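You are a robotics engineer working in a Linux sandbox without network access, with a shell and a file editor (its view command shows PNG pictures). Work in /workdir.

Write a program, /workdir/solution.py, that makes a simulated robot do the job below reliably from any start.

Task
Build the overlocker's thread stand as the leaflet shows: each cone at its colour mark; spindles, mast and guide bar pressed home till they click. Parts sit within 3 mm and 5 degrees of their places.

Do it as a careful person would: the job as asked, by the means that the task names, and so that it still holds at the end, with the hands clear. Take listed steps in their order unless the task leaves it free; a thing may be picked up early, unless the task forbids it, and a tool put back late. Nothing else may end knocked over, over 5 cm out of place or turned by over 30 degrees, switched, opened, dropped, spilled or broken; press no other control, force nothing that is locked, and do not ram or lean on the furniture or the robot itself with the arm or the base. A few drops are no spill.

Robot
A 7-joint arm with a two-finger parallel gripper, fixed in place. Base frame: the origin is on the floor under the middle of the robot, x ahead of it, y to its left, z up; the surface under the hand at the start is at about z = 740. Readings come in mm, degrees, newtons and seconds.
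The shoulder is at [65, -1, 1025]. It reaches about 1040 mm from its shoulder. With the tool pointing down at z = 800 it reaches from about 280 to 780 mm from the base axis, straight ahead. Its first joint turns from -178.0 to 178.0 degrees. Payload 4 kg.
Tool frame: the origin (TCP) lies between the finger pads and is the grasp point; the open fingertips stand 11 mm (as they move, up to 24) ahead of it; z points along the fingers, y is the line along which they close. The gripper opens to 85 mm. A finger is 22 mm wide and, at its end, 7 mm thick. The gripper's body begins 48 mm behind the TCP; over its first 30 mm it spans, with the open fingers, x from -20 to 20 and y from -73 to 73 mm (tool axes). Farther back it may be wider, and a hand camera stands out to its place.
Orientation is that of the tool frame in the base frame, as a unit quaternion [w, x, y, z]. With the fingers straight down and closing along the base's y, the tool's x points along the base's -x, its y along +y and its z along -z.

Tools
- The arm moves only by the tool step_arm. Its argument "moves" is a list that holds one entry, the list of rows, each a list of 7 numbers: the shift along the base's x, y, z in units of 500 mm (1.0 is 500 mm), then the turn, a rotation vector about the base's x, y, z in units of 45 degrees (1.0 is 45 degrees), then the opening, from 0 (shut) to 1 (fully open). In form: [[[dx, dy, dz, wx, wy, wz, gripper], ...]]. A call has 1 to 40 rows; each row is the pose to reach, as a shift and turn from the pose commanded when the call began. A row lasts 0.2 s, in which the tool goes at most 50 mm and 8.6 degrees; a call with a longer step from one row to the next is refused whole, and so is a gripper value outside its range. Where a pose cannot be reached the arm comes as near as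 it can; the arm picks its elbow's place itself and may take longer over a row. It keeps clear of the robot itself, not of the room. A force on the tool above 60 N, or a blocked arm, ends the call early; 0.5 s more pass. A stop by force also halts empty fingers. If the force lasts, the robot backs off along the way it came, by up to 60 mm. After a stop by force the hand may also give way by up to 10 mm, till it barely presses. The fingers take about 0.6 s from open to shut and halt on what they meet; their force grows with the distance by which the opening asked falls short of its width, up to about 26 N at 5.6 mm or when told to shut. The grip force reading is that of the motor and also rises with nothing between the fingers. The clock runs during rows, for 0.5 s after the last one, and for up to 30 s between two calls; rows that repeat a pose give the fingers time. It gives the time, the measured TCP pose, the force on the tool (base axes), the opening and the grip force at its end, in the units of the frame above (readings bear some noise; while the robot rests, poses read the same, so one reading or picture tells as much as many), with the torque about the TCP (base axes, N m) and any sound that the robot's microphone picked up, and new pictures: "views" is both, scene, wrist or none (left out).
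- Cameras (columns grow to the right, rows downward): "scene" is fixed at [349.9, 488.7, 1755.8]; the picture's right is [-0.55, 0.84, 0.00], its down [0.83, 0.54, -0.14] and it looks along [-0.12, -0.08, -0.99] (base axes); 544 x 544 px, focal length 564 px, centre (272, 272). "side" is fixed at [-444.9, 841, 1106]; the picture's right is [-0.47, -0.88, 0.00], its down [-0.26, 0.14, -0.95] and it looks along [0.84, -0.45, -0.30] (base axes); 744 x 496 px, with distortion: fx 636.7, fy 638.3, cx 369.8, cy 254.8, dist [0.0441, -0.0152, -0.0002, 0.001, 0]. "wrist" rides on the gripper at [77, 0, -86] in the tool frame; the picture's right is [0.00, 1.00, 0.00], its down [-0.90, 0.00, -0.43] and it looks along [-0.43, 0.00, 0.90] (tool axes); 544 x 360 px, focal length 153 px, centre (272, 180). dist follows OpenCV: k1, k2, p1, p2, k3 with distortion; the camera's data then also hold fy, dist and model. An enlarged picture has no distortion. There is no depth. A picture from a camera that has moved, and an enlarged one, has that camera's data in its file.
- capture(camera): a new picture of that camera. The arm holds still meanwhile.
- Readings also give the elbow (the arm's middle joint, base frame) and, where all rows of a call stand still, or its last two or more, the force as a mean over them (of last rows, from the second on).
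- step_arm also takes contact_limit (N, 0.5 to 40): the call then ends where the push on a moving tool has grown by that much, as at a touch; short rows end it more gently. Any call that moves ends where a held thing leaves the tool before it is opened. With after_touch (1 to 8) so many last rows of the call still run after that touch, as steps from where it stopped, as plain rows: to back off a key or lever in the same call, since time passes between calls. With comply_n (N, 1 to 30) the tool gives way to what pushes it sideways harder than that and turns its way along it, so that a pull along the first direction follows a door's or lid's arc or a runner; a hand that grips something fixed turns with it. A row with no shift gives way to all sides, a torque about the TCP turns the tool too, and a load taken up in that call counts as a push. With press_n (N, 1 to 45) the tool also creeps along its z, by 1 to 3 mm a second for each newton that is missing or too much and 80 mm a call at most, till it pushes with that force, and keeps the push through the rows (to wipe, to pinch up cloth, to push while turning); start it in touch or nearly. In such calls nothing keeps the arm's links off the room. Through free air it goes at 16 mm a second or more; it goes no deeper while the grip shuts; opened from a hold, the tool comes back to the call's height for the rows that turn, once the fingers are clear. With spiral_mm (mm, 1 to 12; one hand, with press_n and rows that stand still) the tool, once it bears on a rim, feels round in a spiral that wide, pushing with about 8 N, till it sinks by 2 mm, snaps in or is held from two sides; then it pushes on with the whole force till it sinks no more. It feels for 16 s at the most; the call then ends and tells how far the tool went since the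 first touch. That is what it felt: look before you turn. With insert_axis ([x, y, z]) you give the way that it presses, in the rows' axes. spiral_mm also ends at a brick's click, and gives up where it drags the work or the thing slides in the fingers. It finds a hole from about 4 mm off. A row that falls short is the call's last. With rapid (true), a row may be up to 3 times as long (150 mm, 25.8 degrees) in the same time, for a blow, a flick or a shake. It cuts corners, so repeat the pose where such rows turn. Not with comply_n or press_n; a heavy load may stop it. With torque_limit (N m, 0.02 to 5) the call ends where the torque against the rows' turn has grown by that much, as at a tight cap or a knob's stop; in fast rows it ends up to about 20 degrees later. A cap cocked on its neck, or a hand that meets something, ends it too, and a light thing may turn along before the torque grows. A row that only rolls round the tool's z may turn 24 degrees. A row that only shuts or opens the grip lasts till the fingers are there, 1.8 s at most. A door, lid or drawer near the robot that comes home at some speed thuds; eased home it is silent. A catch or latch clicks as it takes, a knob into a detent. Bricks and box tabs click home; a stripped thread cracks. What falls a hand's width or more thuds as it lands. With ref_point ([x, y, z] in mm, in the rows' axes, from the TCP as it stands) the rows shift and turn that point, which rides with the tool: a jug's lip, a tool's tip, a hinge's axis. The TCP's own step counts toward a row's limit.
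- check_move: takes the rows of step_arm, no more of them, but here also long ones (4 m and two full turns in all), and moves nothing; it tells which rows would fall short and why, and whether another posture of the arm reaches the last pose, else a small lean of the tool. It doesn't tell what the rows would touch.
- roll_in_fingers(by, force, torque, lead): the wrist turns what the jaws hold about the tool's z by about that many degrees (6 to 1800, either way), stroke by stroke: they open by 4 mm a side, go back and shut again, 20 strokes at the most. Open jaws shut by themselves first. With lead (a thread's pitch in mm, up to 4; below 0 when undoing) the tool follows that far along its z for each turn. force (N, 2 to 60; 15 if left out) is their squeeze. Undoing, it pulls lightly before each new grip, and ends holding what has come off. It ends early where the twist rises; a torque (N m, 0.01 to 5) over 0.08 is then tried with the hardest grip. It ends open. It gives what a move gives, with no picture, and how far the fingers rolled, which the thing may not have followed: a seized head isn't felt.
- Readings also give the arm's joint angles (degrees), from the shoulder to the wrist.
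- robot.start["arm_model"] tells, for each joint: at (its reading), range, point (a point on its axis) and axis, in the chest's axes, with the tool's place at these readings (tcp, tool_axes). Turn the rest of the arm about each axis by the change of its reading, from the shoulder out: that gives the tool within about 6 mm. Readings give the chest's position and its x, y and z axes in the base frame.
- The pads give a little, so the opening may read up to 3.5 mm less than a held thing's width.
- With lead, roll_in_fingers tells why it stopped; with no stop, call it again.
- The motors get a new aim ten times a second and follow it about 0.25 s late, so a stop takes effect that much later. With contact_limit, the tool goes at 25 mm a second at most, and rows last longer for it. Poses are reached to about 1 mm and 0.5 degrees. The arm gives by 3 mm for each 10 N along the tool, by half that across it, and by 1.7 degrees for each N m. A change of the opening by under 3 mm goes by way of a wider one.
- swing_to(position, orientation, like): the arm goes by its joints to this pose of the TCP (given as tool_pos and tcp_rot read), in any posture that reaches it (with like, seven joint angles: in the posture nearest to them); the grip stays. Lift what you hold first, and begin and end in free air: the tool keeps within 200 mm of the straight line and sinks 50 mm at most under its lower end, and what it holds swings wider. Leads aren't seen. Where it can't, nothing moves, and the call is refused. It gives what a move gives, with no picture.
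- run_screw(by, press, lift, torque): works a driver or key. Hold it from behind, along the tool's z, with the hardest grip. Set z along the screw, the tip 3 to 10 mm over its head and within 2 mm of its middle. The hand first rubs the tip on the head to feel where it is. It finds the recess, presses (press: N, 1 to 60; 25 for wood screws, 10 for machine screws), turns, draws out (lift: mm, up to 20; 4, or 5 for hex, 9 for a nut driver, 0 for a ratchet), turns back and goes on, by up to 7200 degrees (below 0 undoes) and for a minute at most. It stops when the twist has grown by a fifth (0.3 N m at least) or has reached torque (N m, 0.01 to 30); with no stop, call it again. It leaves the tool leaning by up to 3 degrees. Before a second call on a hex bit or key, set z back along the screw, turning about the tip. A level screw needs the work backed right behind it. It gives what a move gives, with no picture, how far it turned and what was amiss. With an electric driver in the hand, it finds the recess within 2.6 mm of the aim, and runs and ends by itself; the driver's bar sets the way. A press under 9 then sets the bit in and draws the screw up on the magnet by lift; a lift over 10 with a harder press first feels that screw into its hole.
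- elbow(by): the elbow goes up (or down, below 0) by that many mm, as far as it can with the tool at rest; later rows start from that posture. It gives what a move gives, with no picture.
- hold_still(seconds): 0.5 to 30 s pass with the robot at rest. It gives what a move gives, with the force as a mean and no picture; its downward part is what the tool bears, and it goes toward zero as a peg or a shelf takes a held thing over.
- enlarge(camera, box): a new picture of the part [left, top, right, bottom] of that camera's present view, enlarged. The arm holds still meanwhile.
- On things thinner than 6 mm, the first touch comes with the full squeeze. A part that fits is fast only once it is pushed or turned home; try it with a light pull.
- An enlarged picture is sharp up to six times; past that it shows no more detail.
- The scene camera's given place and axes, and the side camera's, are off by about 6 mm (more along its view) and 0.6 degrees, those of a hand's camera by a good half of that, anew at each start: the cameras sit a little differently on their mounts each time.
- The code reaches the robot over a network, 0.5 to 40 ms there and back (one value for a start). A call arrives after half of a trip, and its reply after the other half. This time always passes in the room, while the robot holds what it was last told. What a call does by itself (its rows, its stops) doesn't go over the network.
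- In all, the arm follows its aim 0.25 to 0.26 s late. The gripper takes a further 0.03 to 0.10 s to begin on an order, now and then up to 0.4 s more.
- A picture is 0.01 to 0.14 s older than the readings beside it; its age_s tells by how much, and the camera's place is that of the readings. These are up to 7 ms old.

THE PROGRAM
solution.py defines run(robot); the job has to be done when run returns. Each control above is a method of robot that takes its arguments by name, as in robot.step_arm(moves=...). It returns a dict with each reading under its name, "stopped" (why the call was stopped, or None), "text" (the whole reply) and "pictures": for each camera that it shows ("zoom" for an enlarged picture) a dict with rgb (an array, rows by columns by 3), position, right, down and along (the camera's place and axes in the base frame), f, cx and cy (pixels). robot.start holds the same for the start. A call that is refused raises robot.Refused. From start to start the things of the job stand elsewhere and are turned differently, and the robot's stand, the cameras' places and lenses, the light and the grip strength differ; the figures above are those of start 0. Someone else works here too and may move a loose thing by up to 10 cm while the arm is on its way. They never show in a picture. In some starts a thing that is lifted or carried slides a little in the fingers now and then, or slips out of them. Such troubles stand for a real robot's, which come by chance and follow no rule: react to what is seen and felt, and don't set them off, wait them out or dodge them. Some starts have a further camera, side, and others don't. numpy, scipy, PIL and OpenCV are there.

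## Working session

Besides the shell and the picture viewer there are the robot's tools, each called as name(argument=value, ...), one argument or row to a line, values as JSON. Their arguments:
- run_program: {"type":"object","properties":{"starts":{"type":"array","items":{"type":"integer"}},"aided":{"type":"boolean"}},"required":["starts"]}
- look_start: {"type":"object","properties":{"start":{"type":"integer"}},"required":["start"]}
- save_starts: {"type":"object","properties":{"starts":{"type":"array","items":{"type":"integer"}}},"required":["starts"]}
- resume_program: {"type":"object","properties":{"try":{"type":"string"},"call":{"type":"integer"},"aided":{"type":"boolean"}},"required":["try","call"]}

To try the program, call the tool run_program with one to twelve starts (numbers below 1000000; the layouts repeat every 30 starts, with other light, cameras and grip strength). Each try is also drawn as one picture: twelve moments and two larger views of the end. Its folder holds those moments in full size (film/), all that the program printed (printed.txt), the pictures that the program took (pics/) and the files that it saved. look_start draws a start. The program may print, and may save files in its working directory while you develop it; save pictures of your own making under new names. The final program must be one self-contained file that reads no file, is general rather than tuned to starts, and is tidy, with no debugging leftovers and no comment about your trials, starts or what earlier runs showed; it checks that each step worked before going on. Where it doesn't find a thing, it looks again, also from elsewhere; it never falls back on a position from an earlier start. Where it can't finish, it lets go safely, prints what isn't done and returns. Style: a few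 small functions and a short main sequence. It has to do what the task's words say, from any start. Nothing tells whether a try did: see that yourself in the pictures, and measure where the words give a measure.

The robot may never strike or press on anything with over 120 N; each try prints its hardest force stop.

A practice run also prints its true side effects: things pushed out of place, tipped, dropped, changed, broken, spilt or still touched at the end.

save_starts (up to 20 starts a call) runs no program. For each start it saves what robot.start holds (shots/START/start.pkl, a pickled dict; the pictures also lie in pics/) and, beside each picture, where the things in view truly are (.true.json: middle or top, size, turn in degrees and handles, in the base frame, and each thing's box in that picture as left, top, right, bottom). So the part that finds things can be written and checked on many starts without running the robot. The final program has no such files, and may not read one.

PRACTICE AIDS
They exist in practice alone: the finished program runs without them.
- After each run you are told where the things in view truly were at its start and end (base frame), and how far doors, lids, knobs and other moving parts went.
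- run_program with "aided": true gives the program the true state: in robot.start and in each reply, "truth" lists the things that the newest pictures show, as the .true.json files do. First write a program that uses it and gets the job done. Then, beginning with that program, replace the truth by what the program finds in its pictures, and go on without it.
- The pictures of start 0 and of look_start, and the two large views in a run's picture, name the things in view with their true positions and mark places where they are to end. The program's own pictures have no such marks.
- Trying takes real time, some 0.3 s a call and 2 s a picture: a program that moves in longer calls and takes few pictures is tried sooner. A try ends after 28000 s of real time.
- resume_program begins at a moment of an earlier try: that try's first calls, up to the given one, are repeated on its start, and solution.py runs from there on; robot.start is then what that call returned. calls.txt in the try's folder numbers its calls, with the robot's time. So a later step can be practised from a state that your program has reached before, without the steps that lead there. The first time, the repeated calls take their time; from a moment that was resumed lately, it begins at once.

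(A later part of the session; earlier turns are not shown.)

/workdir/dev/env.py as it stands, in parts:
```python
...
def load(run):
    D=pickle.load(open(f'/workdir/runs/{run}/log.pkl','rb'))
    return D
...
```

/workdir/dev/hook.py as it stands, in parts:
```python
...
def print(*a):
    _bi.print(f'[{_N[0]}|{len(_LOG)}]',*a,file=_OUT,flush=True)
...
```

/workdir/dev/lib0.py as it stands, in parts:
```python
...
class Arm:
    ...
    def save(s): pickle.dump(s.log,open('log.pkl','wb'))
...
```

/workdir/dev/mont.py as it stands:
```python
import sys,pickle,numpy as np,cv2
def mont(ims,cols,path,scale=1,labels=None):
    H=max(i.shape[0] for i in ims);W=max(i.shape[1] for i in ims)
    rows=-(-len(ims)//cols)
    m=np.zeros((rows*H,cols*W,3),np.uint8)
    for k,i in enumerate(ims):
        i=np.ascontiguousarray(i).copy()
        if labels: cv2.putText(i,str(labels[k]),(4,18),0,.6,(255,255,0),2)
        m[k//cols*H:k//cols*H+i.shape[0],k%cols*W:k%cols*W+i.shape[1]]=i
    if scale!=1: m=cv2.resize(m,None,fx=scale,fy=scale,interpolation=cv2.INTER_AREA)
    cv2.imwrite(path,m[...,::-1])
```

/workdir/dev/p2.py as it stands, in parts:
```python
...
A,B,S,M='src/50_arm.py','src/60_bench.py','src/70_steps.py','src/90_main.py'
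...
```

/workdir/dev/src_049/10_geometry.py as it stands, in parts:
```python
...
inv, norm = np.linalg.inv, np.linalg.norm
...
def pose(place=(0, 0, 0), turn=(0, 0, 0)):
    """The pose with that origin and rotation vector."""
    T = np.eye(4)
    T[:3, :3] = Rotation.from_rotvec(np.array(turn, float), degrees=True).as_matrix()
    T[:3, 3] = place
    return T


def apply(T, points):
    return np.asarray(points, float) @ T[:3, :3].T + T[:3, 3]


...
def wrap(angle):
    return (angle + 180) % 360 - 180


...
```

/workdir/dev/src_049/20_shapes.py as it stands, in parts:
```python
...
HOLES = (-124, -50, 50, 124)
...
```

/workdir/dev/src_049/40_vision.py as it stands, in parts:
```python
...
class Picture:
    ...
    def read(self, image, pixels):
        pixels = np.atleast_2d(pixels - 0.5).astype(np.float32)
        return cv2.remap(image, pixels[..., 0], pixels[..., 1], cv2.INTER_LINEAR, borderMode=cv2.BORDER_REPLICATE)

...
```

run_program(
  starts=[71,72,73,74,75,76,77,78,79,80,81,82],
)

```text
start 71: the program ran to its end; ended at 796 s after 557 calls; force stops 0; side effects: none; picture: runs/049_start71/film.png
truly, at the start (base frame, mm): thread stand base middle [309.0, 566.0, 752.0], turned -46.0 degrees; felt pad middle [-49.0, 629.0, 744.0], turned -80.0 degrees; cone adapter middle [172.0, 552.0, 757.0], turned 170.0 degrees; yellow thread cone middle [438.0, 341.0, 794.0], turned 145.0 degrees; felt pad middle [17.0, 548.0, 744.0], turned 138.0 degrees; cone adapter middle [237.0, 503.0, 757.0], turned 129.0 degrees; red thread cone middle [102.0, 783.0, 794.0], turned 167.0 degrees; felt pad middle [38.0, 725.0, 744.0], turned -115.0 degrees; cone adapter middle [479.0, 402.0, 757.0], turned 100.0 degrees; black thread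 cone middle [185.0, 814.0, 794.0], turned 34.0 degrees; felt pad middle [93.0, 652.0, 744.0], turned -11.0 degrees; cone adapter middle [582.0, 382.0, 757.0], turned -12.0 degrees; white thread cone middle [338.0, 392.0, 794.0], turned 126.0 degrees; spindle middle [344.0, 258.0, 781.0], turned 135.0 degrees; spindle middle [378.0, 292.0, 781.0], turned 135.0 degrees; spindle middle [378.0, 224.0, 781.0], turned 135.0 degrees
truly, at the end (base frame, mm): thread stand base middle [309.0, 566.0, 752.0], turned -46.0 degrees; felt pad middle [274.0, 602.0, 768.0], turned -91.0 degrees; cone adapter middle [274.0, 602.0, 789.0], turned 137.0 degrees; yellow thread cone middle [222.0, 655.0, 826.0], turned 148.0 degrees; felt pad middle [223.0, 656.0, 768.0], turned 65.0 degrees; cone adapter middle [222.0, 655.0, 789.0], turned 103.0 degrees; red thread cone middle [273.0, 601.0, 826.0], turned 139.0 degrees; felt pad middle [397.0, 478.0, 768.0], turned -117.0 degrees; cone adapter middle [396.0, 477.0, 789.0], turned -125.0 degrees; black thread cone middle [344.0, 531.0, 826.0], turned -3.0 degrees; felt pad middle [345.0, 530.0, 768.0], turned -85.0 degrees; cone adapter middle [345.0, 530.0, 789.0], turned -4.0 degrees; white thread cone middle [395.0, 477.0, 826.0], turned 116.0 degrees; spindle middle [344.0, 530.0, 789.0], turned 151.0 degrees; spindle middle [223.0, 655.0, 789.0], turned 137.0 degrees; spindle middle [396.0, 478.0, 789.0], turned 145.0 degrees
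Trying again: the pad is no longer where it was.
The thread stand is built.

start 72: the program ran to its end; ended at 843 s after 573 calls; force stops 0; side effects: none; picture: runs/049_start72/film.png
truly, at the start (base frame, mm): thread stand base middle [385.0, 501.0, 752.0], turned -47.0 degrees; felt pad middle [9.0, 601.0, 744.0], turned -54.0 degrees; cone adapter middle [200.0, 509.0, 757.0], turned -175.0 degrees; yellow thread cone middle [482.0, 301.0, 794.0], turned 49.0 degrees; felt pad middle [80.0, 522.0, 744.0], turned -52.0 degrees; cone adapter middle [351.0, 361.0, 757.0], turned 170.0 degrees; red thread cone middle [123.0, 723.0, 794.0], turned 137.0 degrees; felt pad middle [79.0, 654.0, 744.0], turned 127.0 degrees; cone adapter middle [293.0, 426.0, 757.0], turned 107.0 degrees; black thread cone middle [168.0, 624.0, 794.0], turned 119.0 degrees; felt pad middle [219.0, 742.0, 744.0], turned 136.0 degrees; cone adapter middle [635.0, 392.0, 757.0], turned 62.0 degrees; white thread cone middle [569.0, 335.0, 794.0], turned -158.0 degrees; spindle middle [380.0, 223.0, 781.0], turned 135.0 degrees; spindle middle [414.0, 257.0, 781.0], turned 135.0 degrees; spindle middle [414.0, 189.0, 781.0], turned 135.0 degrees
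truly, at the end (base frame, mm): thread stand base middle [385.0, 501.0, 752.0], turned -47.0 degrees; felt pad middle [301.0, 592.0, 768.0], turned -118.0 degrees; cone adapter middle [300.0, 591.0, 789.0], turned 153.0 degrees; yellow thread cone middle [301.0, 591.0, 826.0], turned 57.0 degrees; felt pad middle [351.0, 538.0, 768.0], turned -82.0 degrees; cone adapter middle [351.0, 537.0, 789.0], turned 162.0 degrees; red thread cone middle [350.0, 537.0, 826.0], turned 110.0 degrees; felt pad middle [419.0, 464.0, 768.0], turned 103.0 degrees; cone adapter middle [419.0, 464.0, 789.0], turned 88.0 degrees; black thread cone middle [418.0, 464.0, 826.0], turned 81.0 degrees; felt pad middle [470.0, 409.0, 768.0], turned 166.0 degrees; cone adapter middle [469.0, 409.0, 789.0], turned -127.0 degrees; white thread cone middle [470.0, 409.0, 826.0], turned -133.0 degrees; spindle middle [419.0, 464.0, 789.0], turned 143.0 degrees; spindle middle [351.0, 537.0, 789.0], turned 142.0 degrees; spindle middle [469.0, 410.0, 789.0], turned 159.0 degrees
Trying again: the fingers are empty.
The thread stand is built.

start 73: the program ran to its end; ended at 901 s after 619 calls; force stops 0; side effects: none; picture: runs/049_start73/film.png
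truly, at the start (base frame, mm): thread stand base middle [437.0, 561.0, 752.0], turned -49.0 degrees; felt pad middle [94.0, 647.0, 744.0], turned 173.0 degrees; cone adapter middle [284.0, 585.0, 757.0], turned 135.0 degrees; yellow thread cone middle [685.0, 381.0, 794.0], turned 113.0 degrees; felt pad middle [164.0, 585.0, 744.0], turned -2.0 degrees; cone adapter middle [359.0, 512.0, 757.0], turned 43.0 degrees; red thread cone middle [287.0, 853.0, 794.0], turned -32.0 degrees; felt pad middle [156.0, 731.0, 744.0], turned -110.0 degrees; cone adapter middle [519.0, 232.0, 757.0], turned -82.0 degrees; black thread cone middle [246.0, 767.0, 794.0], turned 126.0 degrees; felt pad middle [222.0, 661.0, 744.0], turned 152.0 degrees; cone adapter middle [396.0, 304.0, 757.0], turned 113.0 degrees; white thread cone middle [573.0, 378.0, 794.0], turned 145.0 degrees; spindle middle [450.0, 293.0, 781.0], turned 135.0 degrees; spindle middle [484.0, 327.0, 781.0], turned 135.0 degrees; spindle middle [484.0, 260.0, 781.0], turned 135.0 degrees
truly, at the end (base frame, mm): thread stand base middle [437.0, 561.0, 752.0], turned -49.0 degrees; felt pad middle [470.0, 523.0, 768.0], turned 97.0 degrees; cone adapter middle [404.0, 598.0, 789.0], turned 108.0 degrees; yellow thread cone middle [355.0, 655.0, 826.0], turned 122.0 degrees; felt pad middle [404.0, 599.0, 768.0], turned -3.0 degrees; cone adapter middle [356.0, 655.0, 789.0], turned 24.0 degrees; red thread cone middle [403.0, 598.0, 826.0], turned 0.0 degrees; felt pad middle [517.0, 467.0, 768.0], turned -103.0 degrees; cone adapter middle [517.0, 466.0, 789.0], turned 3.0 degrees; black thread cone middle [468.0, 523.0, 826.0], turned 76.0 degrees; felt pad middle [356.0, 656.0, 768.0], turned 98.0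 degrees; cone adapter middle [469.0, 523.0, 789.0], turned 126.0 degrees; white thread cone middle [517.0, 464.0, 826.0], turned 147.0 degrees; spindle middle [356.0, 655.0, 789.0], turned 139.0 degrees; spindle middle [469.0, 523.0, 789.0], turned 142.0 degrees; spindle middle [404.0, 599.0, 789.0], turned 135.0 degrees
Trying again: a part was pulled out again.
Trying again: the hand has no room to put the adapter in.
The thread stand is built.

start 74: the program ran to its end; ended at 770 s after 559 calls; force stops 0; side effects: none; picture: runs/049_start74/film.png
truly, at the start (base frame, mm): thread stand base middle [391.0, 552.0, 752.0], turned -43.0 degrees; felt pad middle [54.0, 642.0, 744.0], turned 27.0 degrees; cone adapter middle [274.0, 530.0, 757.0], turned 141.0 degrees; yellow thread cone middle [548.0, 282.0, 794.0], turned 123.0 degrees; felt pad middle [146.0, 561.0, 744.0], turned 23.0 degrees; cone adapter middle [347.0, 280.0, 757.0], turned 41.0 degrees; red thread cone middle [188.0, 761.0, 794.0], turned 37.0 degrees; felt pad middle [263.0, 840.0, 744.0], turned 127.0 degrees; cone adapter middle [323.0, 484.0, 757.0], turned -72.0 degrees; black thread cone middle [254.0, 708.0, 794.0], turned 135.0 degrees; felt pad middle [137.0, 695.0, 744.0], turned -31.0 degrees; cone adapter middle [390.0, 218.0, 757.0], turned 100.0 degrees; white thread cone middle [657.0, 364.0, 794.0], turned 3.0 degrees; spindle middle [415.0, 258.0, 781.0], turned 135.0 degrees; spindle middle [449.0, 292.0, 781.0], turned 135.0 degrees; spindle middle [449.0, 224.0, 781.0], turned 135.0 degrees
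truly, at the end (base frame, mm): thread stand base middle [391.0, 553.0, 752.0], turned -43.0 degrees; felt pad middle [355.0, 587.0, 768.0], turned 12.0 degrees; cone adapter middle [355.0, 586.0, 789.0], turned 118.0 degrees; yellow thread cone middle [299.0, 635.0, 826.0], turned 140.0 degrees; felt pad middle [300.0, 638.0, 768.0], turned 33.0 degrees; cone adapter middle [481.0, 468.0, 789.0], turned 88.0 degrees; red thread cone middle [354.0, 585.0, 826.0], turned 2.0 degrees; felt pad middle [482.0, 469.0, 768.0], turned -177.0 degrees; cone adapter middle [300.0, 636.0, 789.0], turned -82.0 degrees; black thread cone middle [427.0, 517.0, 826.0], turned 107.0 degrees; felt pad middle [427.0, 519.0, 768.0], turned -82.0 degrees; cone adapter middle [427.0, 518.0, 789.0], turned 144.0 degrees; white thread cone middle [481.0, 467.0, 826.0], turned 33.0 degrees; spindle middle [428.0, 519.0, 789.0], turned 146.0 degrees; spindle middle [300.0, 637.0, 789.0], turned 145.0 degrees; spindle middle [482.0, 468.0, 789.0], turned 151.0 degrees
The thread stand is built.

start 75: the program ran to its end; ended at 807 s after 566 calls; force stops 0; side effects: none; picture: runs/049_start75/film.png
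truly, at the start (base frame, mm): thread stand base middle [349.0, 518.0, 752.0], turned -45.0 degrees; felt pad middle [-1.0, 571.0, 744.0], turned 133.0 degrees; cone adapter middle [133.0, 585.0, 757.0], turned 109.0 degrees; yellow thread cone middle [521.0, 263.0, 794.0], turned 148.0 degrees; felt pad middle [88.0, 505.0, 744.0], turned -120.0 degrees; cone adapter middle [253.0, 463.0, 757.0], turned 147.0 degrees; red thread cone middle [132.0, 701.0, 794.0], turned 42.0 degrees; felt pad middle [190.0, 536.0, 744.0], turned -66.0 degrees; cone adapter middle [350.0, 363.0, 757.0], turned 153.0 degrees; black thread cone middle [242.0, 766.0, 794.0], turned -42.0 degrees; felt pad middle [65.0, 632.0, 744.0], turned -80.0 degrees; cone adapter middle [320.0, 221.0, 757.0], turned 31.0 degrees; white thread cone middle [621.0, 349.0, 794.0], turned 131.0 degrees; spindle middle [380.0, 223.0, 781.0], turned 135.0 degrees; spindle middle [414.0, 257.0, 781.0], turned 135.0 degrees; spindle middle [414.0, 189.0, 781.0], turned 135.0 degrees
truly, at the end (base frame, mm): thread stand base middle [349.0, 518.0, 752.0], turned -45.0 degrees; felt pad middle [383.0, 483.0, 768.0], turned 66.0 degrees; cone adapter middle [261.0, 605.0, 789.0], turned 71.0 degrees; yellow thread cone middle [262.0, 605.0, 826.0], turned 148.0 degrees; felt pad middle [436.0, 431.0, 768.0], turned -104.0 degrees; cone adapter middle [383.0, 483.0, 789.0], turned 153.0 degrees; red thread cone middle [312.0, 554.0, 826.0], turned 3.0 degrees; felt pad middle [262.0, 606.0, 768.0], turned -111.0 degrees; cone adapter middle [313.0, 553.0, 789.0], turned 177.0 degrees; black thread cone middle [383.0, 484.0, 826.0], turned 62.0 degrees; felt pad middle [313.0, 553.0, 768.0], turned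 -95.0 degrees; cone adapter middle [436.0, 430.0, 789.0], turned 113.0 degrees; white thread cone middle [435.0, 429.0, 826.0], turned 159.0 degrees; spindle middle [384.0, 483.0, 789.0], turned 144.0 degrees; spindle middle [261.0, 606.0, 789.0], turned 144.0 degrees; spindle middle [436.0, 430.0, 789.0], turned 151.0 degrees
Trying again: the pad is no longer where it was.
The thread stand is built.

start 76: the program ran to its end; ended at 837 s after 564 calls; force stops 0; side effects: none; picture: runs/049_start76/film.png
truly, at the start (base frame, mm): thread stand base middle [412.0, 615.0, 752.0], turned -46.0 degrees; felt pad middle [39.0, 690.0, 744.0], turned 35.0 degrees; cone adapter middle [247.0, 656.0, 757.0], turned -118.0 degrees; yellow thread cone middle [569.0, 357.0, 794.0], turned 126.0 degrees; felt pad middle [126.0, 599.0, 744.0], turned -41.0 degrees; cone adapter middle [311.0, 565.0, 757.0], turned -143.0 degrees; red thread cone middle [190.0, 845.0, 794.0], turned -100.0 degrees; felt pad middle [111.0, 794.0, 744.0], turned 148.0 degrees; cone adapter middle [517.0, 426.0, 757.0], turned -46.0 degrees; black thread cone middle [215.0, 756.0, 794.0], turned 136.0 degrees; felt pad middle [181.0, 685.0, 744.0], turned 141.0 degrees; cone adapter middle [363.0, 532.0, 757.0], turned 156.0 degrees; white thread cone middle [594.0, 449.0, 794.0], turned 97.0 degrees; spindle middle [415.0, 329.0, 781.0], turned 135.0 degrees; spindle middle [449.0, 363.0, 781.0], turned 135.0 degrees; spindle middle [449.0, 295.0, 781.0], turned 135.0 degrees
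truly, at the end (base frame, mm): thread stand base middle [412.0, 615.0, 752.0], turned -46.0 degrees; felt pad middle [376.0, 651.0, 768.0], turned 17.0 degrees; cone adapter middle [325.0, 703.0, 789.0], turned -147.0 degrees; yellow thread cone middle [325.0, 702.0, 826.0], turned 149.0 degrees; felt pad middle [325.0, 704.0, 768.0], turned -95.0 degrees; cone adapter middle [377.0, 651.0, 789.0], turned 150.0 degrees; red thread cone middle [376.0, 651.0, 826.0], turned -107.0 degrees; felt pad middle [448.0, 579.0, 768.0], turned 92.0 degrees; cone adapter middle [499.0, 527.0, 789.0], turned -15.0 degrees; black thread cone middle [446.0, 580.0, 826.0], turned 102.0 degrees; felt pad middle [498.0, 527.0, 768.0], turned 107.0 degrees; cone adapter middle [447.0, 580.0, 789.0], turned 140.0 degrees; white thread cone middle [498.0, 526.0, 826.0], turned 132.0 degrees; spindle middle [447.0, 580.0, 789.0], turned 136.0 degrees; spindle middle [325.0, 704.0, 789.0], turned 136.0 degrees; spindle middle [499.0, 527.0, 789.0], turned 141.0 degrees
Trying again: the fingers met something beside the mast.
The thread stand is built.

start 77: the program ran to its end; ended at 778 s after 563 calls; force stops 0; side effects: none; picture: runs/049_start77/film.png
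truly, at the start (base frame, mm): thread stand base middle [333.0, 533.0, 752.0], turned -47.0 degrees; felt pad middle [-28.0, 622.0, 744.0], turned -150.0 degrees; cone adapter middle [214.0, 533.0, 757.0], turned -54.0 degrees; yellow thread cone middle [433.0, 314.0, 794.0], turned 173.0 degrees; felt pad middle [49.0, 553.0, 744.0], turned 88.0 degrees; cone adapter middle [317.0, 410.0, 757.0], turned -52.0 degrees; red thread cone middle [63.0, 718.0, 794.0], turned 159.0 degrees; felt pad middle [168.0, 727.0, 744.0], turned -138.0 degrees; cone adapter middle [641.0, 415.0, 757.0], turned -168.0 degrees; black thread cone middle [190.0, 815.0, 794.0], turned 142.0 degrees; felt pad middle [126.0, 640.0, 744.0], turned 113.0 degrees; cone adapter middle [375.0, 363.0, 757.0], turned -3.0 degrees; white thread cone middle [484.0, 384.0, 794.0], turned 118.0 degrees; spindle middle [344.0, 258.0, 781.0], turned 135.0 degrees; spindle middle [378.0, 292.0, 781.0], turned 135.0 degrees; spindle middle [378.0, 224.0, 781.0], turned 135.0 degrees
truly, at the end (base frame, mm): thread stand base middle [333.0, 533.0, 752.0], turned -47.0 degrees; felt pad middle [300.0, 570.0, 768.0], turned -177.0 degrees; cone adapter middle [249.0, 623.0, 789.0], turned -85.0 degrees; yellow thread cone middle [249.0, 623.0, 826.0], turned 175.0 degrees; felt pad middle [249.0, 623.0, 768.0], turned 25.0 degrees; cone adapter middle [299.0, 568.0, 789.0], turned -69.0 degrees; red thread cone middle [298.0, 567.0, 826.0], turned 142.0 degrees; felt pad middle [418.0, 443.0, 768.0], turned 141.0 degrees; cone adapter middle [418.0, 443.0, 789.0], turned 92.0 degrees; black thread cone middle [368.0, 496.0, 826.0], turned 89.0 degrees; felt pad middle [367.0, 496.0, 768.0], turned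 73.0 degrees; cone adapter middle [367.0, 496.0, 789.0], turned 50.0 degrees; white thread cone middle [418.0, 442.0, 826.0], turned 118.0 degrees; spindle middle [249.0, 623.0, 789.0], turned 136.0 degrees; spindle middle [299.0, 569.0, 789.0], turned 136.0 degrees; spindle middle [418.0, 442.0, 789.0], turned 143.0 degrees
The thread stand is built.

start 78: the program ran to its end; ended at 1112 s after 652 calls; force stops 0; side effects: none; picture: runs/049_start78/film.png
truly, at the start (base frame, mm): thread stand base middle [724.0, 156.0, 752.0], turned -92.0 degrees; felt pad middle [502.0, 370.0, 744.0], turned 157.0 degrees; cone adapter middle [634.0, 294.0, 757.0], turned 90.0 degrees; yellow thread cone middle [633.0, -141.0, 794.0], turned 44.0 degrees; felt pad middle [824.0, 429.0, 744.0], turned 115.0 degrees; cone adapter middle [625.0, 149.0, 757.0], turned 75.0 degrees; red thread cone middle [669.0, 468.0, 794.0], turned 98.0 degrees; felt pad middle [509.0, 502.0, 744.0], turned 142.0 degrees; cone adapter middle [630.0, -12.0, 757.0], turned 117.0 degrees; black thread cone middle [643.0, 372.0, 794.0], turned 81.0 degrees; felt pad middle [599.0, 448.0, 744.0], turned -91.0 degrees; cone adapter middle [813.0, -185.0, 757.0], turned 75.0 degrees; white thread cone middle [703.0, -63.0, 794.0], turned -91.0 degrees; spindle middle [526.0, -61.0, 781.0], turned 90.0 degrees; spindle middle [574.0, -61.0, 781.0], turned 90.0 degrees; spindle middle [526.0, -109.0, 781.0], turned 90.0 degrees
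truly, at the end (base frame, mm): thread stand base middle [724.0, 156.0, 752.0], turned -92.0 degrees; felt pad middle [727.0, 207.0, 768.0], turned 144.0 degrees; cone adapter middle [722.0, 106.0, 789.0], turned 61.0 degrees; yellow thread cone middle [729.0, 281.0, 826.0], turned 56.0 degrees; felt pad middle [719.0, 32.0, 768.0], turned 112.0 degrees; cone adapter middle [729.0, 280.0, 789.0], turned 60.0 degrees; red thread cone middle [724.0, 207.0, 826.0], turned 74.0 degrees; felt pad middle [730.0, 279.0, 768.0], turned 77.0 degrees; cone adapter middle [726.0, 206.0, 789.0], turned 112.0 degrees; black thread cone middle [722.0, 106.0, 826.0], turned 45.0 degrees; felt pad middle [722.0, 107.0, 768.0], turned -95.0 degrees; cone adapter middle [719.0, 32.0, 789.0], turned 102.0 degrees; white thread cone middle [718.0, 33.0, 826.0], turned -73.0 degrees; spindle middle [726.0, 206.0, 789.0], turned 95.0 degrees; spindle middle [729.0, 280.0, 789.0], turned 94.0 degrees; spindle middle [719.0, 32.0, 789.0], turned 101.0 degrees
Trying again: the fingers are empty.
The thread stand is built.

start 79: the program ran to its end; ended at 801 s after 580 calls; force stops 0; side effects: none; picture: runs/049_start79/film.png
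truly, at the start (base frame, mm): thread stand base middle [372.0, 518.0, 752.0], turned -45.0 degrees; felt pad middle [17.0, 600.0, 744.0], turned -109.0 degrees; cone adapter middle [242.0, 809.0, 757.0], turned -18.0 degrees; yellow thread cone middle [516.0, 260.0, 794.0], turned 158.0 degrees; felt pad middle [100.0, 500.0, 744.0], turned 138.0 degrees; cone adapter middle [455.0, 318.0, 757.0], turned -110.0 degrees; red thread cone middle [143.0, 736.0, 794.0], turned 33.0 degrees; felt pad middle [99.0, 657.0, 744.0], turned 149.0 degrees; cone adapter middle [347.0, 183.0, 757.0], turned 5.0 degrees; black thread cone middle [209.0, 668.0, 794.0], turned 142.0 degrees; felt pad middle [149.0, 567.0, 744.0], turned 161.0 degrees; cone adapter middle [295.0, 417.0, 757.0], turned 142.0 degrees; white thread cone middle [636.0, 400.0, 794.0], turned -84.0 degrees; spindle middle [380.0, 223.0, 781.0], turned 135.0 degrees; spindle middle [414.0, 257.0, 781.0], turned 135.0 degrees; spindle middle [414.0, 189.0, 781.0], turned 135.0 degrees
truly, at the end (base frame, mm): thread stand base middle [372.0, 518.0, 752.0], turned -45.0 degrees; felt pad middle [337.0, 554.0, 768.0], turned -129.0 degrees; cone adapter middle [459.0, 429.0, 789.0], turned 39.0 degrees; yellow thread cone middle [284.0, 604.0, 826.0], turned 174.0 degrees; felt pad middle [459.0, 429.0, 768.0], turned 97.0 degrees; cone adapter middle [285.0, 605.0, 789.0], turned -76.0 degrees; red thread cone middle [338.0, 553.0, 826.0], turned -39.0 degrees; felt pad middle [407.0, 483.0, 768.0], turned 93.0 degrees; cone adapter middle [407.0, 482.0, 789.0], turned 74.0 degrees; black thread cone middle [406.0, 482.0, 826.0], turned 110.0 degrees; felt pad middle [284.0, 606.0, 768.0], turned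 168.0 degrees; cone adapter middle [337.0, 553.0, 789.0], turned 171.0 degrees; white thread cone middle [460.0, 427.0, 826.0], turned -74.0 degrees; spindle middle [407.0, 482.0, 789.0], turned 145.0 degrees; spindle middle [337.0, 553.0, 789.0], turned 114.0 degrees; spindle middle [459.0, 429.0, 789.0], turned 151.0 degrees
The thread stand is built.

start 80: the program ran to its end; ended at 763 s after 565 calls; force stops 0; side effects: none; picture: runs/049_start80/film.png
truly, at the start (base frame, mm): thread stand base middle [350.0, 512.0, 752.0], turned -45.0 degrees; felt pad middle [12.0, 608.0, 744.0], turned -32.0 degrees; cone adapter middle [224.0, 507.0, 757.0], turned 143.0 degrees; yellow thread cone middle [465.0, 311.0, 794.0], turned 109.0 degrees; felt pad middle [358.0, 359.0, 744.0], turned 65.0 degrees; cone adapter middle [162.0, 582.0, 757.0], turned 24.0 degrees; red thread cone middle [135.0, 719.0, 794.0], turned 64.0 degrees; felt pad middle [100.0, 644.0, 744.0], turned 134.0 degrees; cone adapter middle [315.0, 426.0, 757.0], turned 129.0 degrees; black thread cone middle [199.0, 667.0, 794.0], turned 132.0 degrees; felt pad middle [40.0, 517.0, 744.0], turned 31.0 degrees; cone adapter middle [319.0, 237.0, 757.0], turned 78.0 degrees; white thread cone middle [520.0, 370.0, 794.0], turned 135.0 degrees; spindle middle [380.0, 223.0, 781.0], turned 135.0 degrees; spindle middle [414.0, 257.0, 781.0], turned 135.0 degrees; spindle middle [414.0, 189.0, 781.0], turned 135.0 degrees
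truly, at the end (base frame, mm): thread stand base middle [350.0, 512.0, 752.0], turned -45.0 degrees; felt pad middle [314.0, 548.0, 768.0], turned -51.0 degrees; cone adapter middle [315.0, 547.0, 789.0], turned 117.0 degrees; yellow thread cone middle [264.0, 599.0, 826.0], turned 117.0 degrees; felt pad middle [438.0, 424.0, 768.0], turned 61.0 degrees; cone adapter middle [263.0, 599.0, 789.0], turned -12.0 degrees; red thread cone middle [316.0, 547.0, 826.0], turned 55.0 degrees; felt pad middle [263.0, 600.0, 768.0], turned 125.0 degrees; cone adapter middle [386.0, 477.0, 789.0], turned 117.0 degrees; black thread cone middle [385.0, 476.0, 826.0], turned 84.0 degrees; felt pad middle [385.0, 477.0, 768.0], turned -16.0 degrees; cone adapter middle [438.0, 425.0, 789.0], turned 154.0 degrees; white thread cone middle [438.0, 425.0, 826.0], turned 160.0 degrees; spindle middle [263.0, 600.0, 789.0], turned 147.0 degrees; spindle middle [386.0, 477.0, 789.0], turned 144.0 degrees; spindle middle [315.0, 547.0, 789.0], turned 151.0 degrees
The thread stand is built.

start 81: the program ran to its end; ended at 806 s after 567 calls; force stops 0; side effects: none; picture: runs/049_start81/film.png
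truly, at the start (base frame, mm): thread stand base middle [430.0, 575.0, 752.0], turned -45.0 degrees; felt pad middle [307.0, 874.0, 744.0], turned -95.0 degrees; cone adapter middle [270.0, 607.0, 757.0], turned 122.0 degrees; yellow thread cone middle [582.0, 318.0, 794.0], turned 97.0 degrees; felt pad middle [98.0, 603.0, 744.0], turned 15.0 degrees; cone adapter middle [457.0, 391.0, 757.0], turned 54.0 degrees; red thread cone middle [207.0, 765.0, 794.0], turned -157.0 degrees; felt pad middle [190.0, 640.0, 744.0], turned 35.0 degrees; cone adapter middle [403.0, 471.0, 757.0], turned 119.0 degrees; black thread cone middle [271.0, 717.0, 794.0], turned 126.0 degrees; felt pad middle [322.0, 541.0, 744.0], turned 68.0 degrees; cone adapter middle [675.0, 395.0, 757.0], turned -35.0 degrees; white thread cone middle [567.0, 416.0, 794.0], turned 142.0 degrees; spindle middle [450.0, 293.0, 781.0], turned 135.0 degrees; spindle middle [484.0, 327.0, 781.0], turned 135.0 degrees; spindle middle [484.0, 260.0, 781.0], turned 135.0 degrees
truly, at the end (base frame, mm): thread stand base middle [430.0, 575.0, 752.0], turned -45.0 degrees; felt pad middle [517.0, 487.0, 768.0], turned -102.0 degrees; cone adapter middle [466.0, 540.0, 789.0], turned 95.0 degrees; yellow thread cone middle [342.0, 663.0, 826.0], turned 110.0 degrees; felt pad middle [465.0, 540.0, 768.0], turned -42.0 degrees; cone adapter middle [517.0, 487.0, 789.0], turned 84.0 degrees; red thread cone middle [394.0, 610.0, 826.0], turned -174.0 degrees; felt pad middle [395.0, 611.0, 768.0], turned 32.0 degrees; cone adapter middle [343.0, 663.0, 789.0], turned 125.0 degrees; black thread cone middle [465.0, 540.0, 826.0], turned 82.0 degrees; felt pad middle [343.0, 663.0, 768.0], turned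 93.0 degrees; cone adapter middle [395.0, 611.0, 789.0], turned -24.0 degrees; white thread cone middle [518.0, 486.0, 826.0], turned 148.0 degrees; spindle middle [343.0, 663.0, 789.0], turned 143.0 degrees; spindle middle [466.0, 540.0, 789.0], turned 142.0 degrees; spindle middle [395.0, 611.0, 789.0], turned 148.0 degrees
Trying again: the pad is no longer where it was.
The thread stand is built.

start 82: the program ran to its end; ended at 736 s after 539 calls; force stops 0; side effects: none; picture: runs/049_start82/film.png
truly, at the start (base frame, mm): thread stand base middle [387.0, 554.0, 752.0], turned -44.0 degrees; felt pad middle [36.0, 631.0, 744.0], turned 40.0 degrees; cone adapter middle [341.0, 456.0, 757.0], turned 79.0 degrees; yellow thread cone middle [521.0, 332.0, 794.0], turned 134.0 degrees; felt pad middle [103.0, 559.0, 744.0], turned -125.0 degrees; cone adapter middle [303.0, 511.0, 757.0], turned -109.0 degrees; red thread cone middle [233.0, 784.0, 794.0], turned 53.0 degrees; felt pad middle [107.0, 700.0, 744.0], turned 128.0 degrees; cone adapter middle [364.0, 287.0, 757.0], turned -128.0 degrees; black thread cone middle [218.0, 685.0, 794.0], turned 154.0 degrees; felt pad middle [152.0, 627.0, 744.0], turned 116.0 degrees; cone adapter middle [223.0, 569.0, 757.0], turned 155.0 degrees; white thread cone middle [671.0, 394.0, 794.0], turned -176.0 degrees; spindle middle [415.0, 258.0, 781.0], turned 135.0 degrees; spindle middle [449.0, 292.0, 781.0], turned 135.0 degrees; spindle middle [449.0, 224.0, 781.0], turned 135.0 degrees
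truly, at the end (base frame, mm): thread stand base middle [387.0, 554.0, 752.0], turned -44.0 degrees; felt pad middle [423.0, 520.0, 768.0], turned -21.0 degrees; cone adapter middle [351.0, 589.0, 789.0], turned 67.0 degrees; yellow thread cone middle [298.0, 640.0, 826.0], turned 144.0 degrees; felt pad middle [477.0, 468.0, 768.0], turned -150.0 degrees; cone adapter middle [423.0, 519.0, 789.0], turned -130.0 degrees; red thread cone middle [350.0, 588.0, 826.0], turned 36.0 degrees; felt pad middle [299.0, 640.0, 768.0], turned 56.0 degrees; cone adapter middle [476.0, 468.0, 789.0], turned -65.0 degrees; black thread cone middle [423.0, 518.0, 826.0], turned 122.0 degrees; felt pad middle [352.0, 590.0, 768.0], turned 111.0 degrees; cone adapter middle [299.0, 640.0, 789.0], turned 141.0 degrees; white thread cone middle [476.0, 467.0, 826.0], turned -148.0 degrees; spindle middle [423.0, 519.0, 789.0], turned 144.0 degrees; spindle middle [298.0, 641.0, 789.0], turned 144.0 degrees; spindle middle [476.0, 468.0, 789.0], turned 150.0 degrees
The thread stand is built.
```

```bash
cd /workdir && cat dev/ends.py; ls runs/049_start73/film; python3 dev/ends.py 049_start71 049_start72 049_start73 049_start74 049_start75 049_start76 049_start77 049_start78 049_start79 049_start80 049_start81 049_start82
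```

```text
import sys,cv2,numpy as np
ims=[]
for r in sys.argv[1:]:
    im=cv2.imread(f'/workdir/runs/{r}/film.png');import glob
    z=sorted(glob.glob(f'/workdir/runs/{r}/pics/*zoom.png'),key=lambda p:int(p.split('/')[-1].split('_')[0]))[-1]
    a=cv2.resize(im[600:1011,658:1262],(500,340));b=cv2.resize(cv2.imread(z),(500,331))[90:240];t=np.vstack([a,b]);cv2.putText(t,r,(5,330),0,0.7,(0,255,0),2);ims.append(t)
while len(ims)%3: ims.append(0*ims[0])
cv2.imwrite('/workdir/pics/ends.png',np.vstack([np.hstack(ims[i:i+3]) for i in range(0,len(ims),3)]))
00_0s.png
01_34s.png
02_79s.png
03_117s.png
04_165s.png
05_235s.png
06_290s.png
07_407s.png
08_559s.png
09_690s.png
10_808s.png
11_901s.png
```

View /workdir/pics/ends.png

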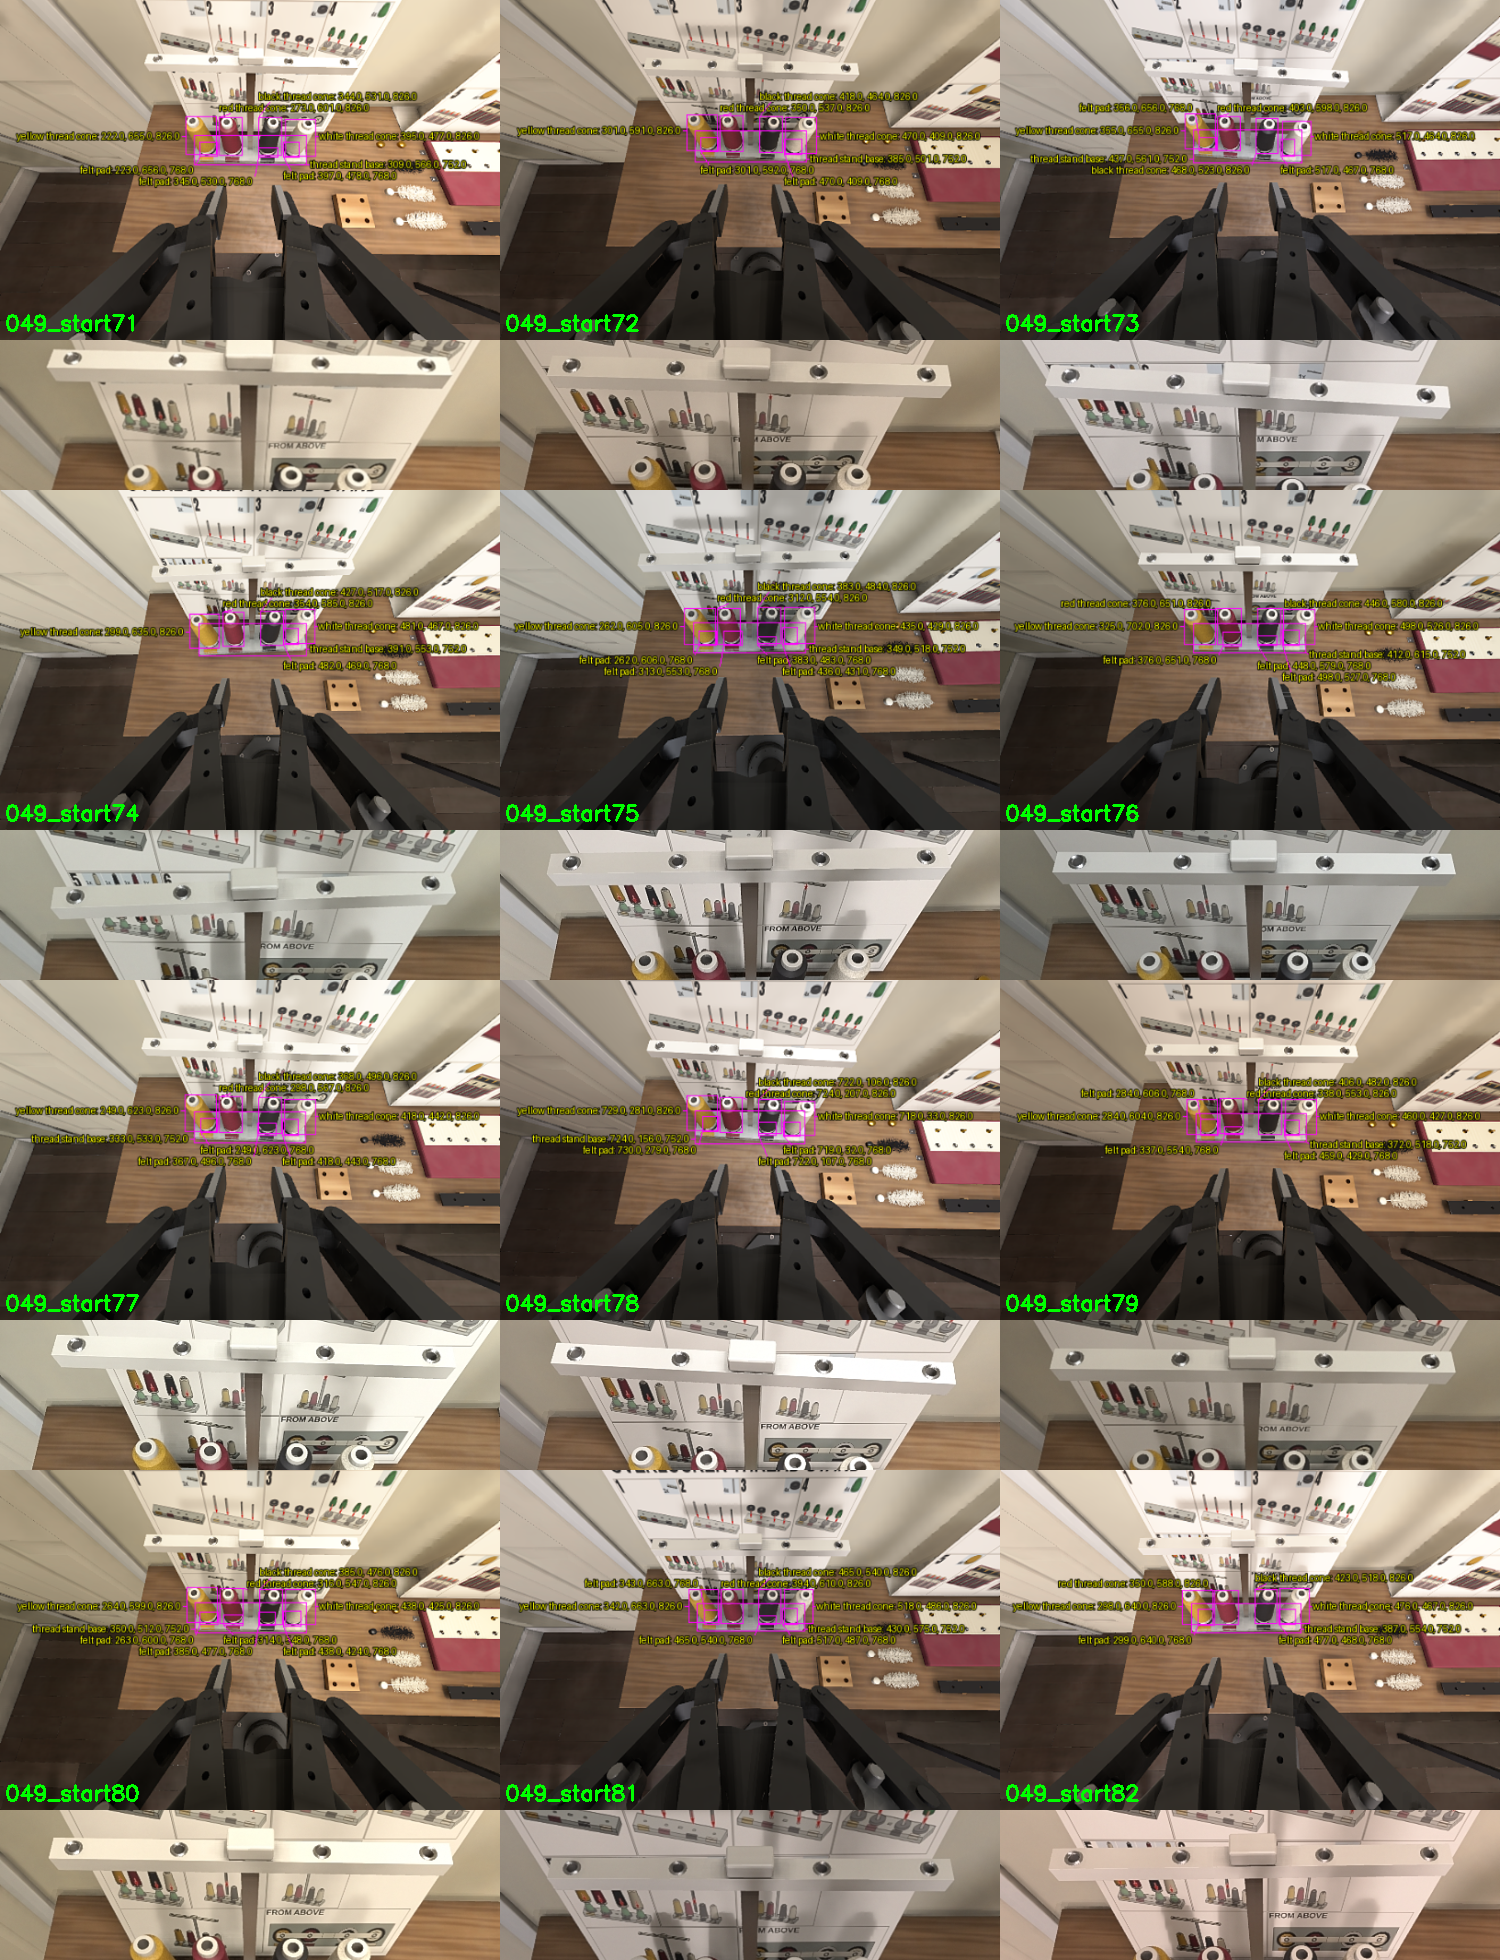

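```bash
cd /workdir && python3 - <<'E'
import glob,re,numpy as np,collections
np.set_printoptions(precision=2,suppress=True)
S=collections.defaultdict(list);D=collections.defaultdict(list);H=collections.defaultdict(list)
for f in glob.glob('runs/0[34]*/out.txt'):
    k=None
    for l in open(f):
        m=re.search(r"STEP \('(\w+)', (-?\d+)",l)
        if m: k,slot=m[1],int(m[2])
        m=re.search(r"\]\s+(seat|down|hold) \[([^\]]*)\]",l)
        if m and k:
            v=np.array(list(map(float,m[2].split())))
            if m[1]=='seat' and abs(v).max()<6: S[k].append(v)
            if m[1]=='down' and abs(v[0]-slot)<6: D[k].append(v-(slot,0,0))
            if m[1]=='hold' and abs(v).max()<6: H[k].append(v)
for n,T in (('seat',S),('down',D),('hold',H)):
    for k,v in T.items(): v=np.array(v);print(n,k,len(v),np.median(v,0),v.std(0),np.percentile(np.hypot(*v.T[:2]),(50,90,100)))
E
python3 -c "
import json;t=json.load(open('shots/70/pics/000_scene.true.json'));print((t if isinstance(t,list) else t['things'])[3])"; ls runs/*/log.pkl | tail -40 | tr '\n' ' '
```

```text
seat pad 51 [-0.19  0.08 -0.53] [0.47 0.46 0.24] [0.52 1.04 1.43]
seat adapter 46 [-0.09 -0.12 -0.22] [0.37 0.36 0.18] [0.45 0.72 0.89]
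seat cone 29 [0.08 0.2  1.84] [0.78 1.28 0.69] [1.05 2.41 2.95]
seat bar 35 [ 0.13 -0.61  0.09] [0.65 0.78 0.32] [1.15 1.75 2.05]
down spindle 105 [-0.02 -0.1  12.25] [0.32 0.37 3.77] [0.38 0.81 1.17]
down pad 62 [-0.09  0.04 23.8 ] [ 0.77  0.47 19.32] [0.56 1.04 5.05]
down adapter 56 [ 0.05  0.03 31.95] [ 0.38  0.4  15.51] [0.49 0.81 0.96]
down cone 32 [ 0.09  0.37 33.01] [ 0.58  0.6  14.04] [0.75 1.13 1.64]
down mast 13 [-0.46  0.88 12.69] [0.59 1.23 4.37] [1.26 2.17 2.74]
down bar 9 [ -0.04  -0.02 252.62] [0.31 0.25 2.84] [0.41 0.57 0.58]
hold spindle 84 [ 0.01 -0.44  0.08] [0.86 0.59 0.88] [0.76 1.44 4.41]
hold pad 61 [-0.17 -0.5   0.01] [0.6  0.79 0.6 ] [0.93 1.6  2.35]
hold adapter 63 [-0.22 -0.46  0.19] [0.77 0.8  0.62] [1.04 1.66 2.79]
hold cone 38 [ 0.74 -0.48 -0.55] [1.04 0.85 0.82] [1.19 2.27 4.41]
hold mast 9 [ 0.2  -0.43  0.15] [0.59 0.51 1.03] [0.61 1.45 1.71]
hold bar 8 [-0.21  0.04 -0.33] [0.34 0.3  0.23] [0.45 0.71 0.72]
{'name': 'yellow thread cone', 'centre': [628.0, 356.0, 794.0], 'size': [52.0, 49.0, 108.0], 'yaw': -114.0, 'tilt': 0, 'foot_top_z': [740.0, 848.0], 'box': [363, 146, 394, 192]}
runs/028_start3/log.pkl runs/028_start36/log.pkl runs/028_start39/log.pkl runs/028_start8/log.pkl runs/029_start33/log.pkl runs/029_start38/log.pkl runs/029_start44/log.pkl runs/030_start39/log.pkl runs/033_start10/log.pkl runs/033_start13/log.pkl runs/033_start18/log.pkl runs/033_start2/log.pkl runs/033_start22/log.pkl runs/033_start3/log.pkl runs/033_start4/log.pkl runs/033_start6/log.pkl runs/034_start21/log.pkl runs/035_start10/log.pkl runs/035_start18/log.pkl runs/035_start21/log.pkl runs/035_start22/log.pkl runs/036_start18/log.pkl runs/036_start2/log.pkl runs/036_start20/log.pkl runs/036_start6/log.pkl runs/037_start11/log.pkl runs/037_start19/log.pkl runs/038_start22/log.pkl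 runs/038_start7/log.pkl runs/038_start9/log.pkl runs/039_start22/log.pkl runs/039_start7/log.pkl runs/040_start19/log.pkl runs/040_start22/log.pkl runs/040_start7/log.pkl runs/041_start19/log.pkl runs/041_start22/log.pkl runs/048_start65/log.pkl runs/048_start66/log.pkl runs/048_start70/log.pkl 
```

```bash
cd /workdir/dev && cat > t58.py <<'E'
from env import *
import pickle,os
rows=[]
for f in sorted(glob.glob('../runs/0[1-4]*/log.pkl')):
    o=f.replace('log.pkl','out.txt')
    if not os.path.exists(o) or "STEP ('cone'" not in open(o).read(): continue
    try: L=pickle.load(open(f,'rb'))['log']
    except Exception: continue
    last={};sp=[];base=None
    for l in L:
        for t in l.get('truth') or []:
            if 'thread cone' in t['name']: last[t['name']]=t
            if 'base' in t['name']:
                if base and norm(np.subtract(base['centre'],t['centre']))>1.5: sp=[]
                base=t
            if t['name'] in('spindle','cone adapter') and t['centre'][2]==789: sp.append((t['name'],*t['centre'][:2]))
    if not base or len(set(sp))<4: continue
    B=pose((*base['centre'][:2],0),base['yaw']*Z); P=np.array([(x,y,0) for _,x,y in set(sp)]); Q=apply(inv(B),P)
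    h=np.array(HOLES)[np.argmin(abs(Q[:,:1]-HOLES),1)]; dx=np.mean(Q[:,0]-h); a,b=np.polyfit(h,Q[:,1],1)
    for t in last.values():
        if t['centre'][2]==826:
            q=apply(inv(B),(*t['centre'][:2],0)); hh=HOLES[np.argmin(abs(q[0]-np.array(HOLES)))]
            rows.append((q[0]-hh-dx,q[1]-a*hh-b,wrap(t['yaw']-base['yaw']),t['tilt'],hh,*t['size'][:2]))
R=np.array(rows);np.save('cones.npy',R);print(len(R),R[:,:2].mean(0),R[:,:2].std(0),np.percentile(np.hypot(R[:,0],R[:,1]),(50,90,100)),set(R[:,3]),set(map(tuple,R[:,4:])))
z=R[:,0]+1j*R[:,1];A=np.c_[np.ones(len(R)),np.exp(1j*np.radians(R[:,2]))];c=np.linalg.lstsq(A,z,rcond=None)[0];print(c,np.std(z-A@c),np.percentile(abs(z-A[:,1]*c[1]),(50,90,100)))
E
time python3 t58.py
```

```text
84 [ 0.04 -0.66] [0.83 0.76] [1.13 1.92 2.71] {np.float64(0.0)} {(np.float64(-124.0), np.float64(52.0), np.float64(49.0)), (np.float64(124.0), np.float64(52.0), np.float64(49.0)), (np.float64(50.0), np.float64(52.0), np.float64(49.0)), (np.float64(-50.0), np.float64(52.0), np.float64(49.0))}
[ 0.03-0.62j -0.03+0.08j] 1.123823270075802 [1.08 1.87 2.7 ]
real	0m3.581s
user	0m0.857s
sys	0m0.568s
```

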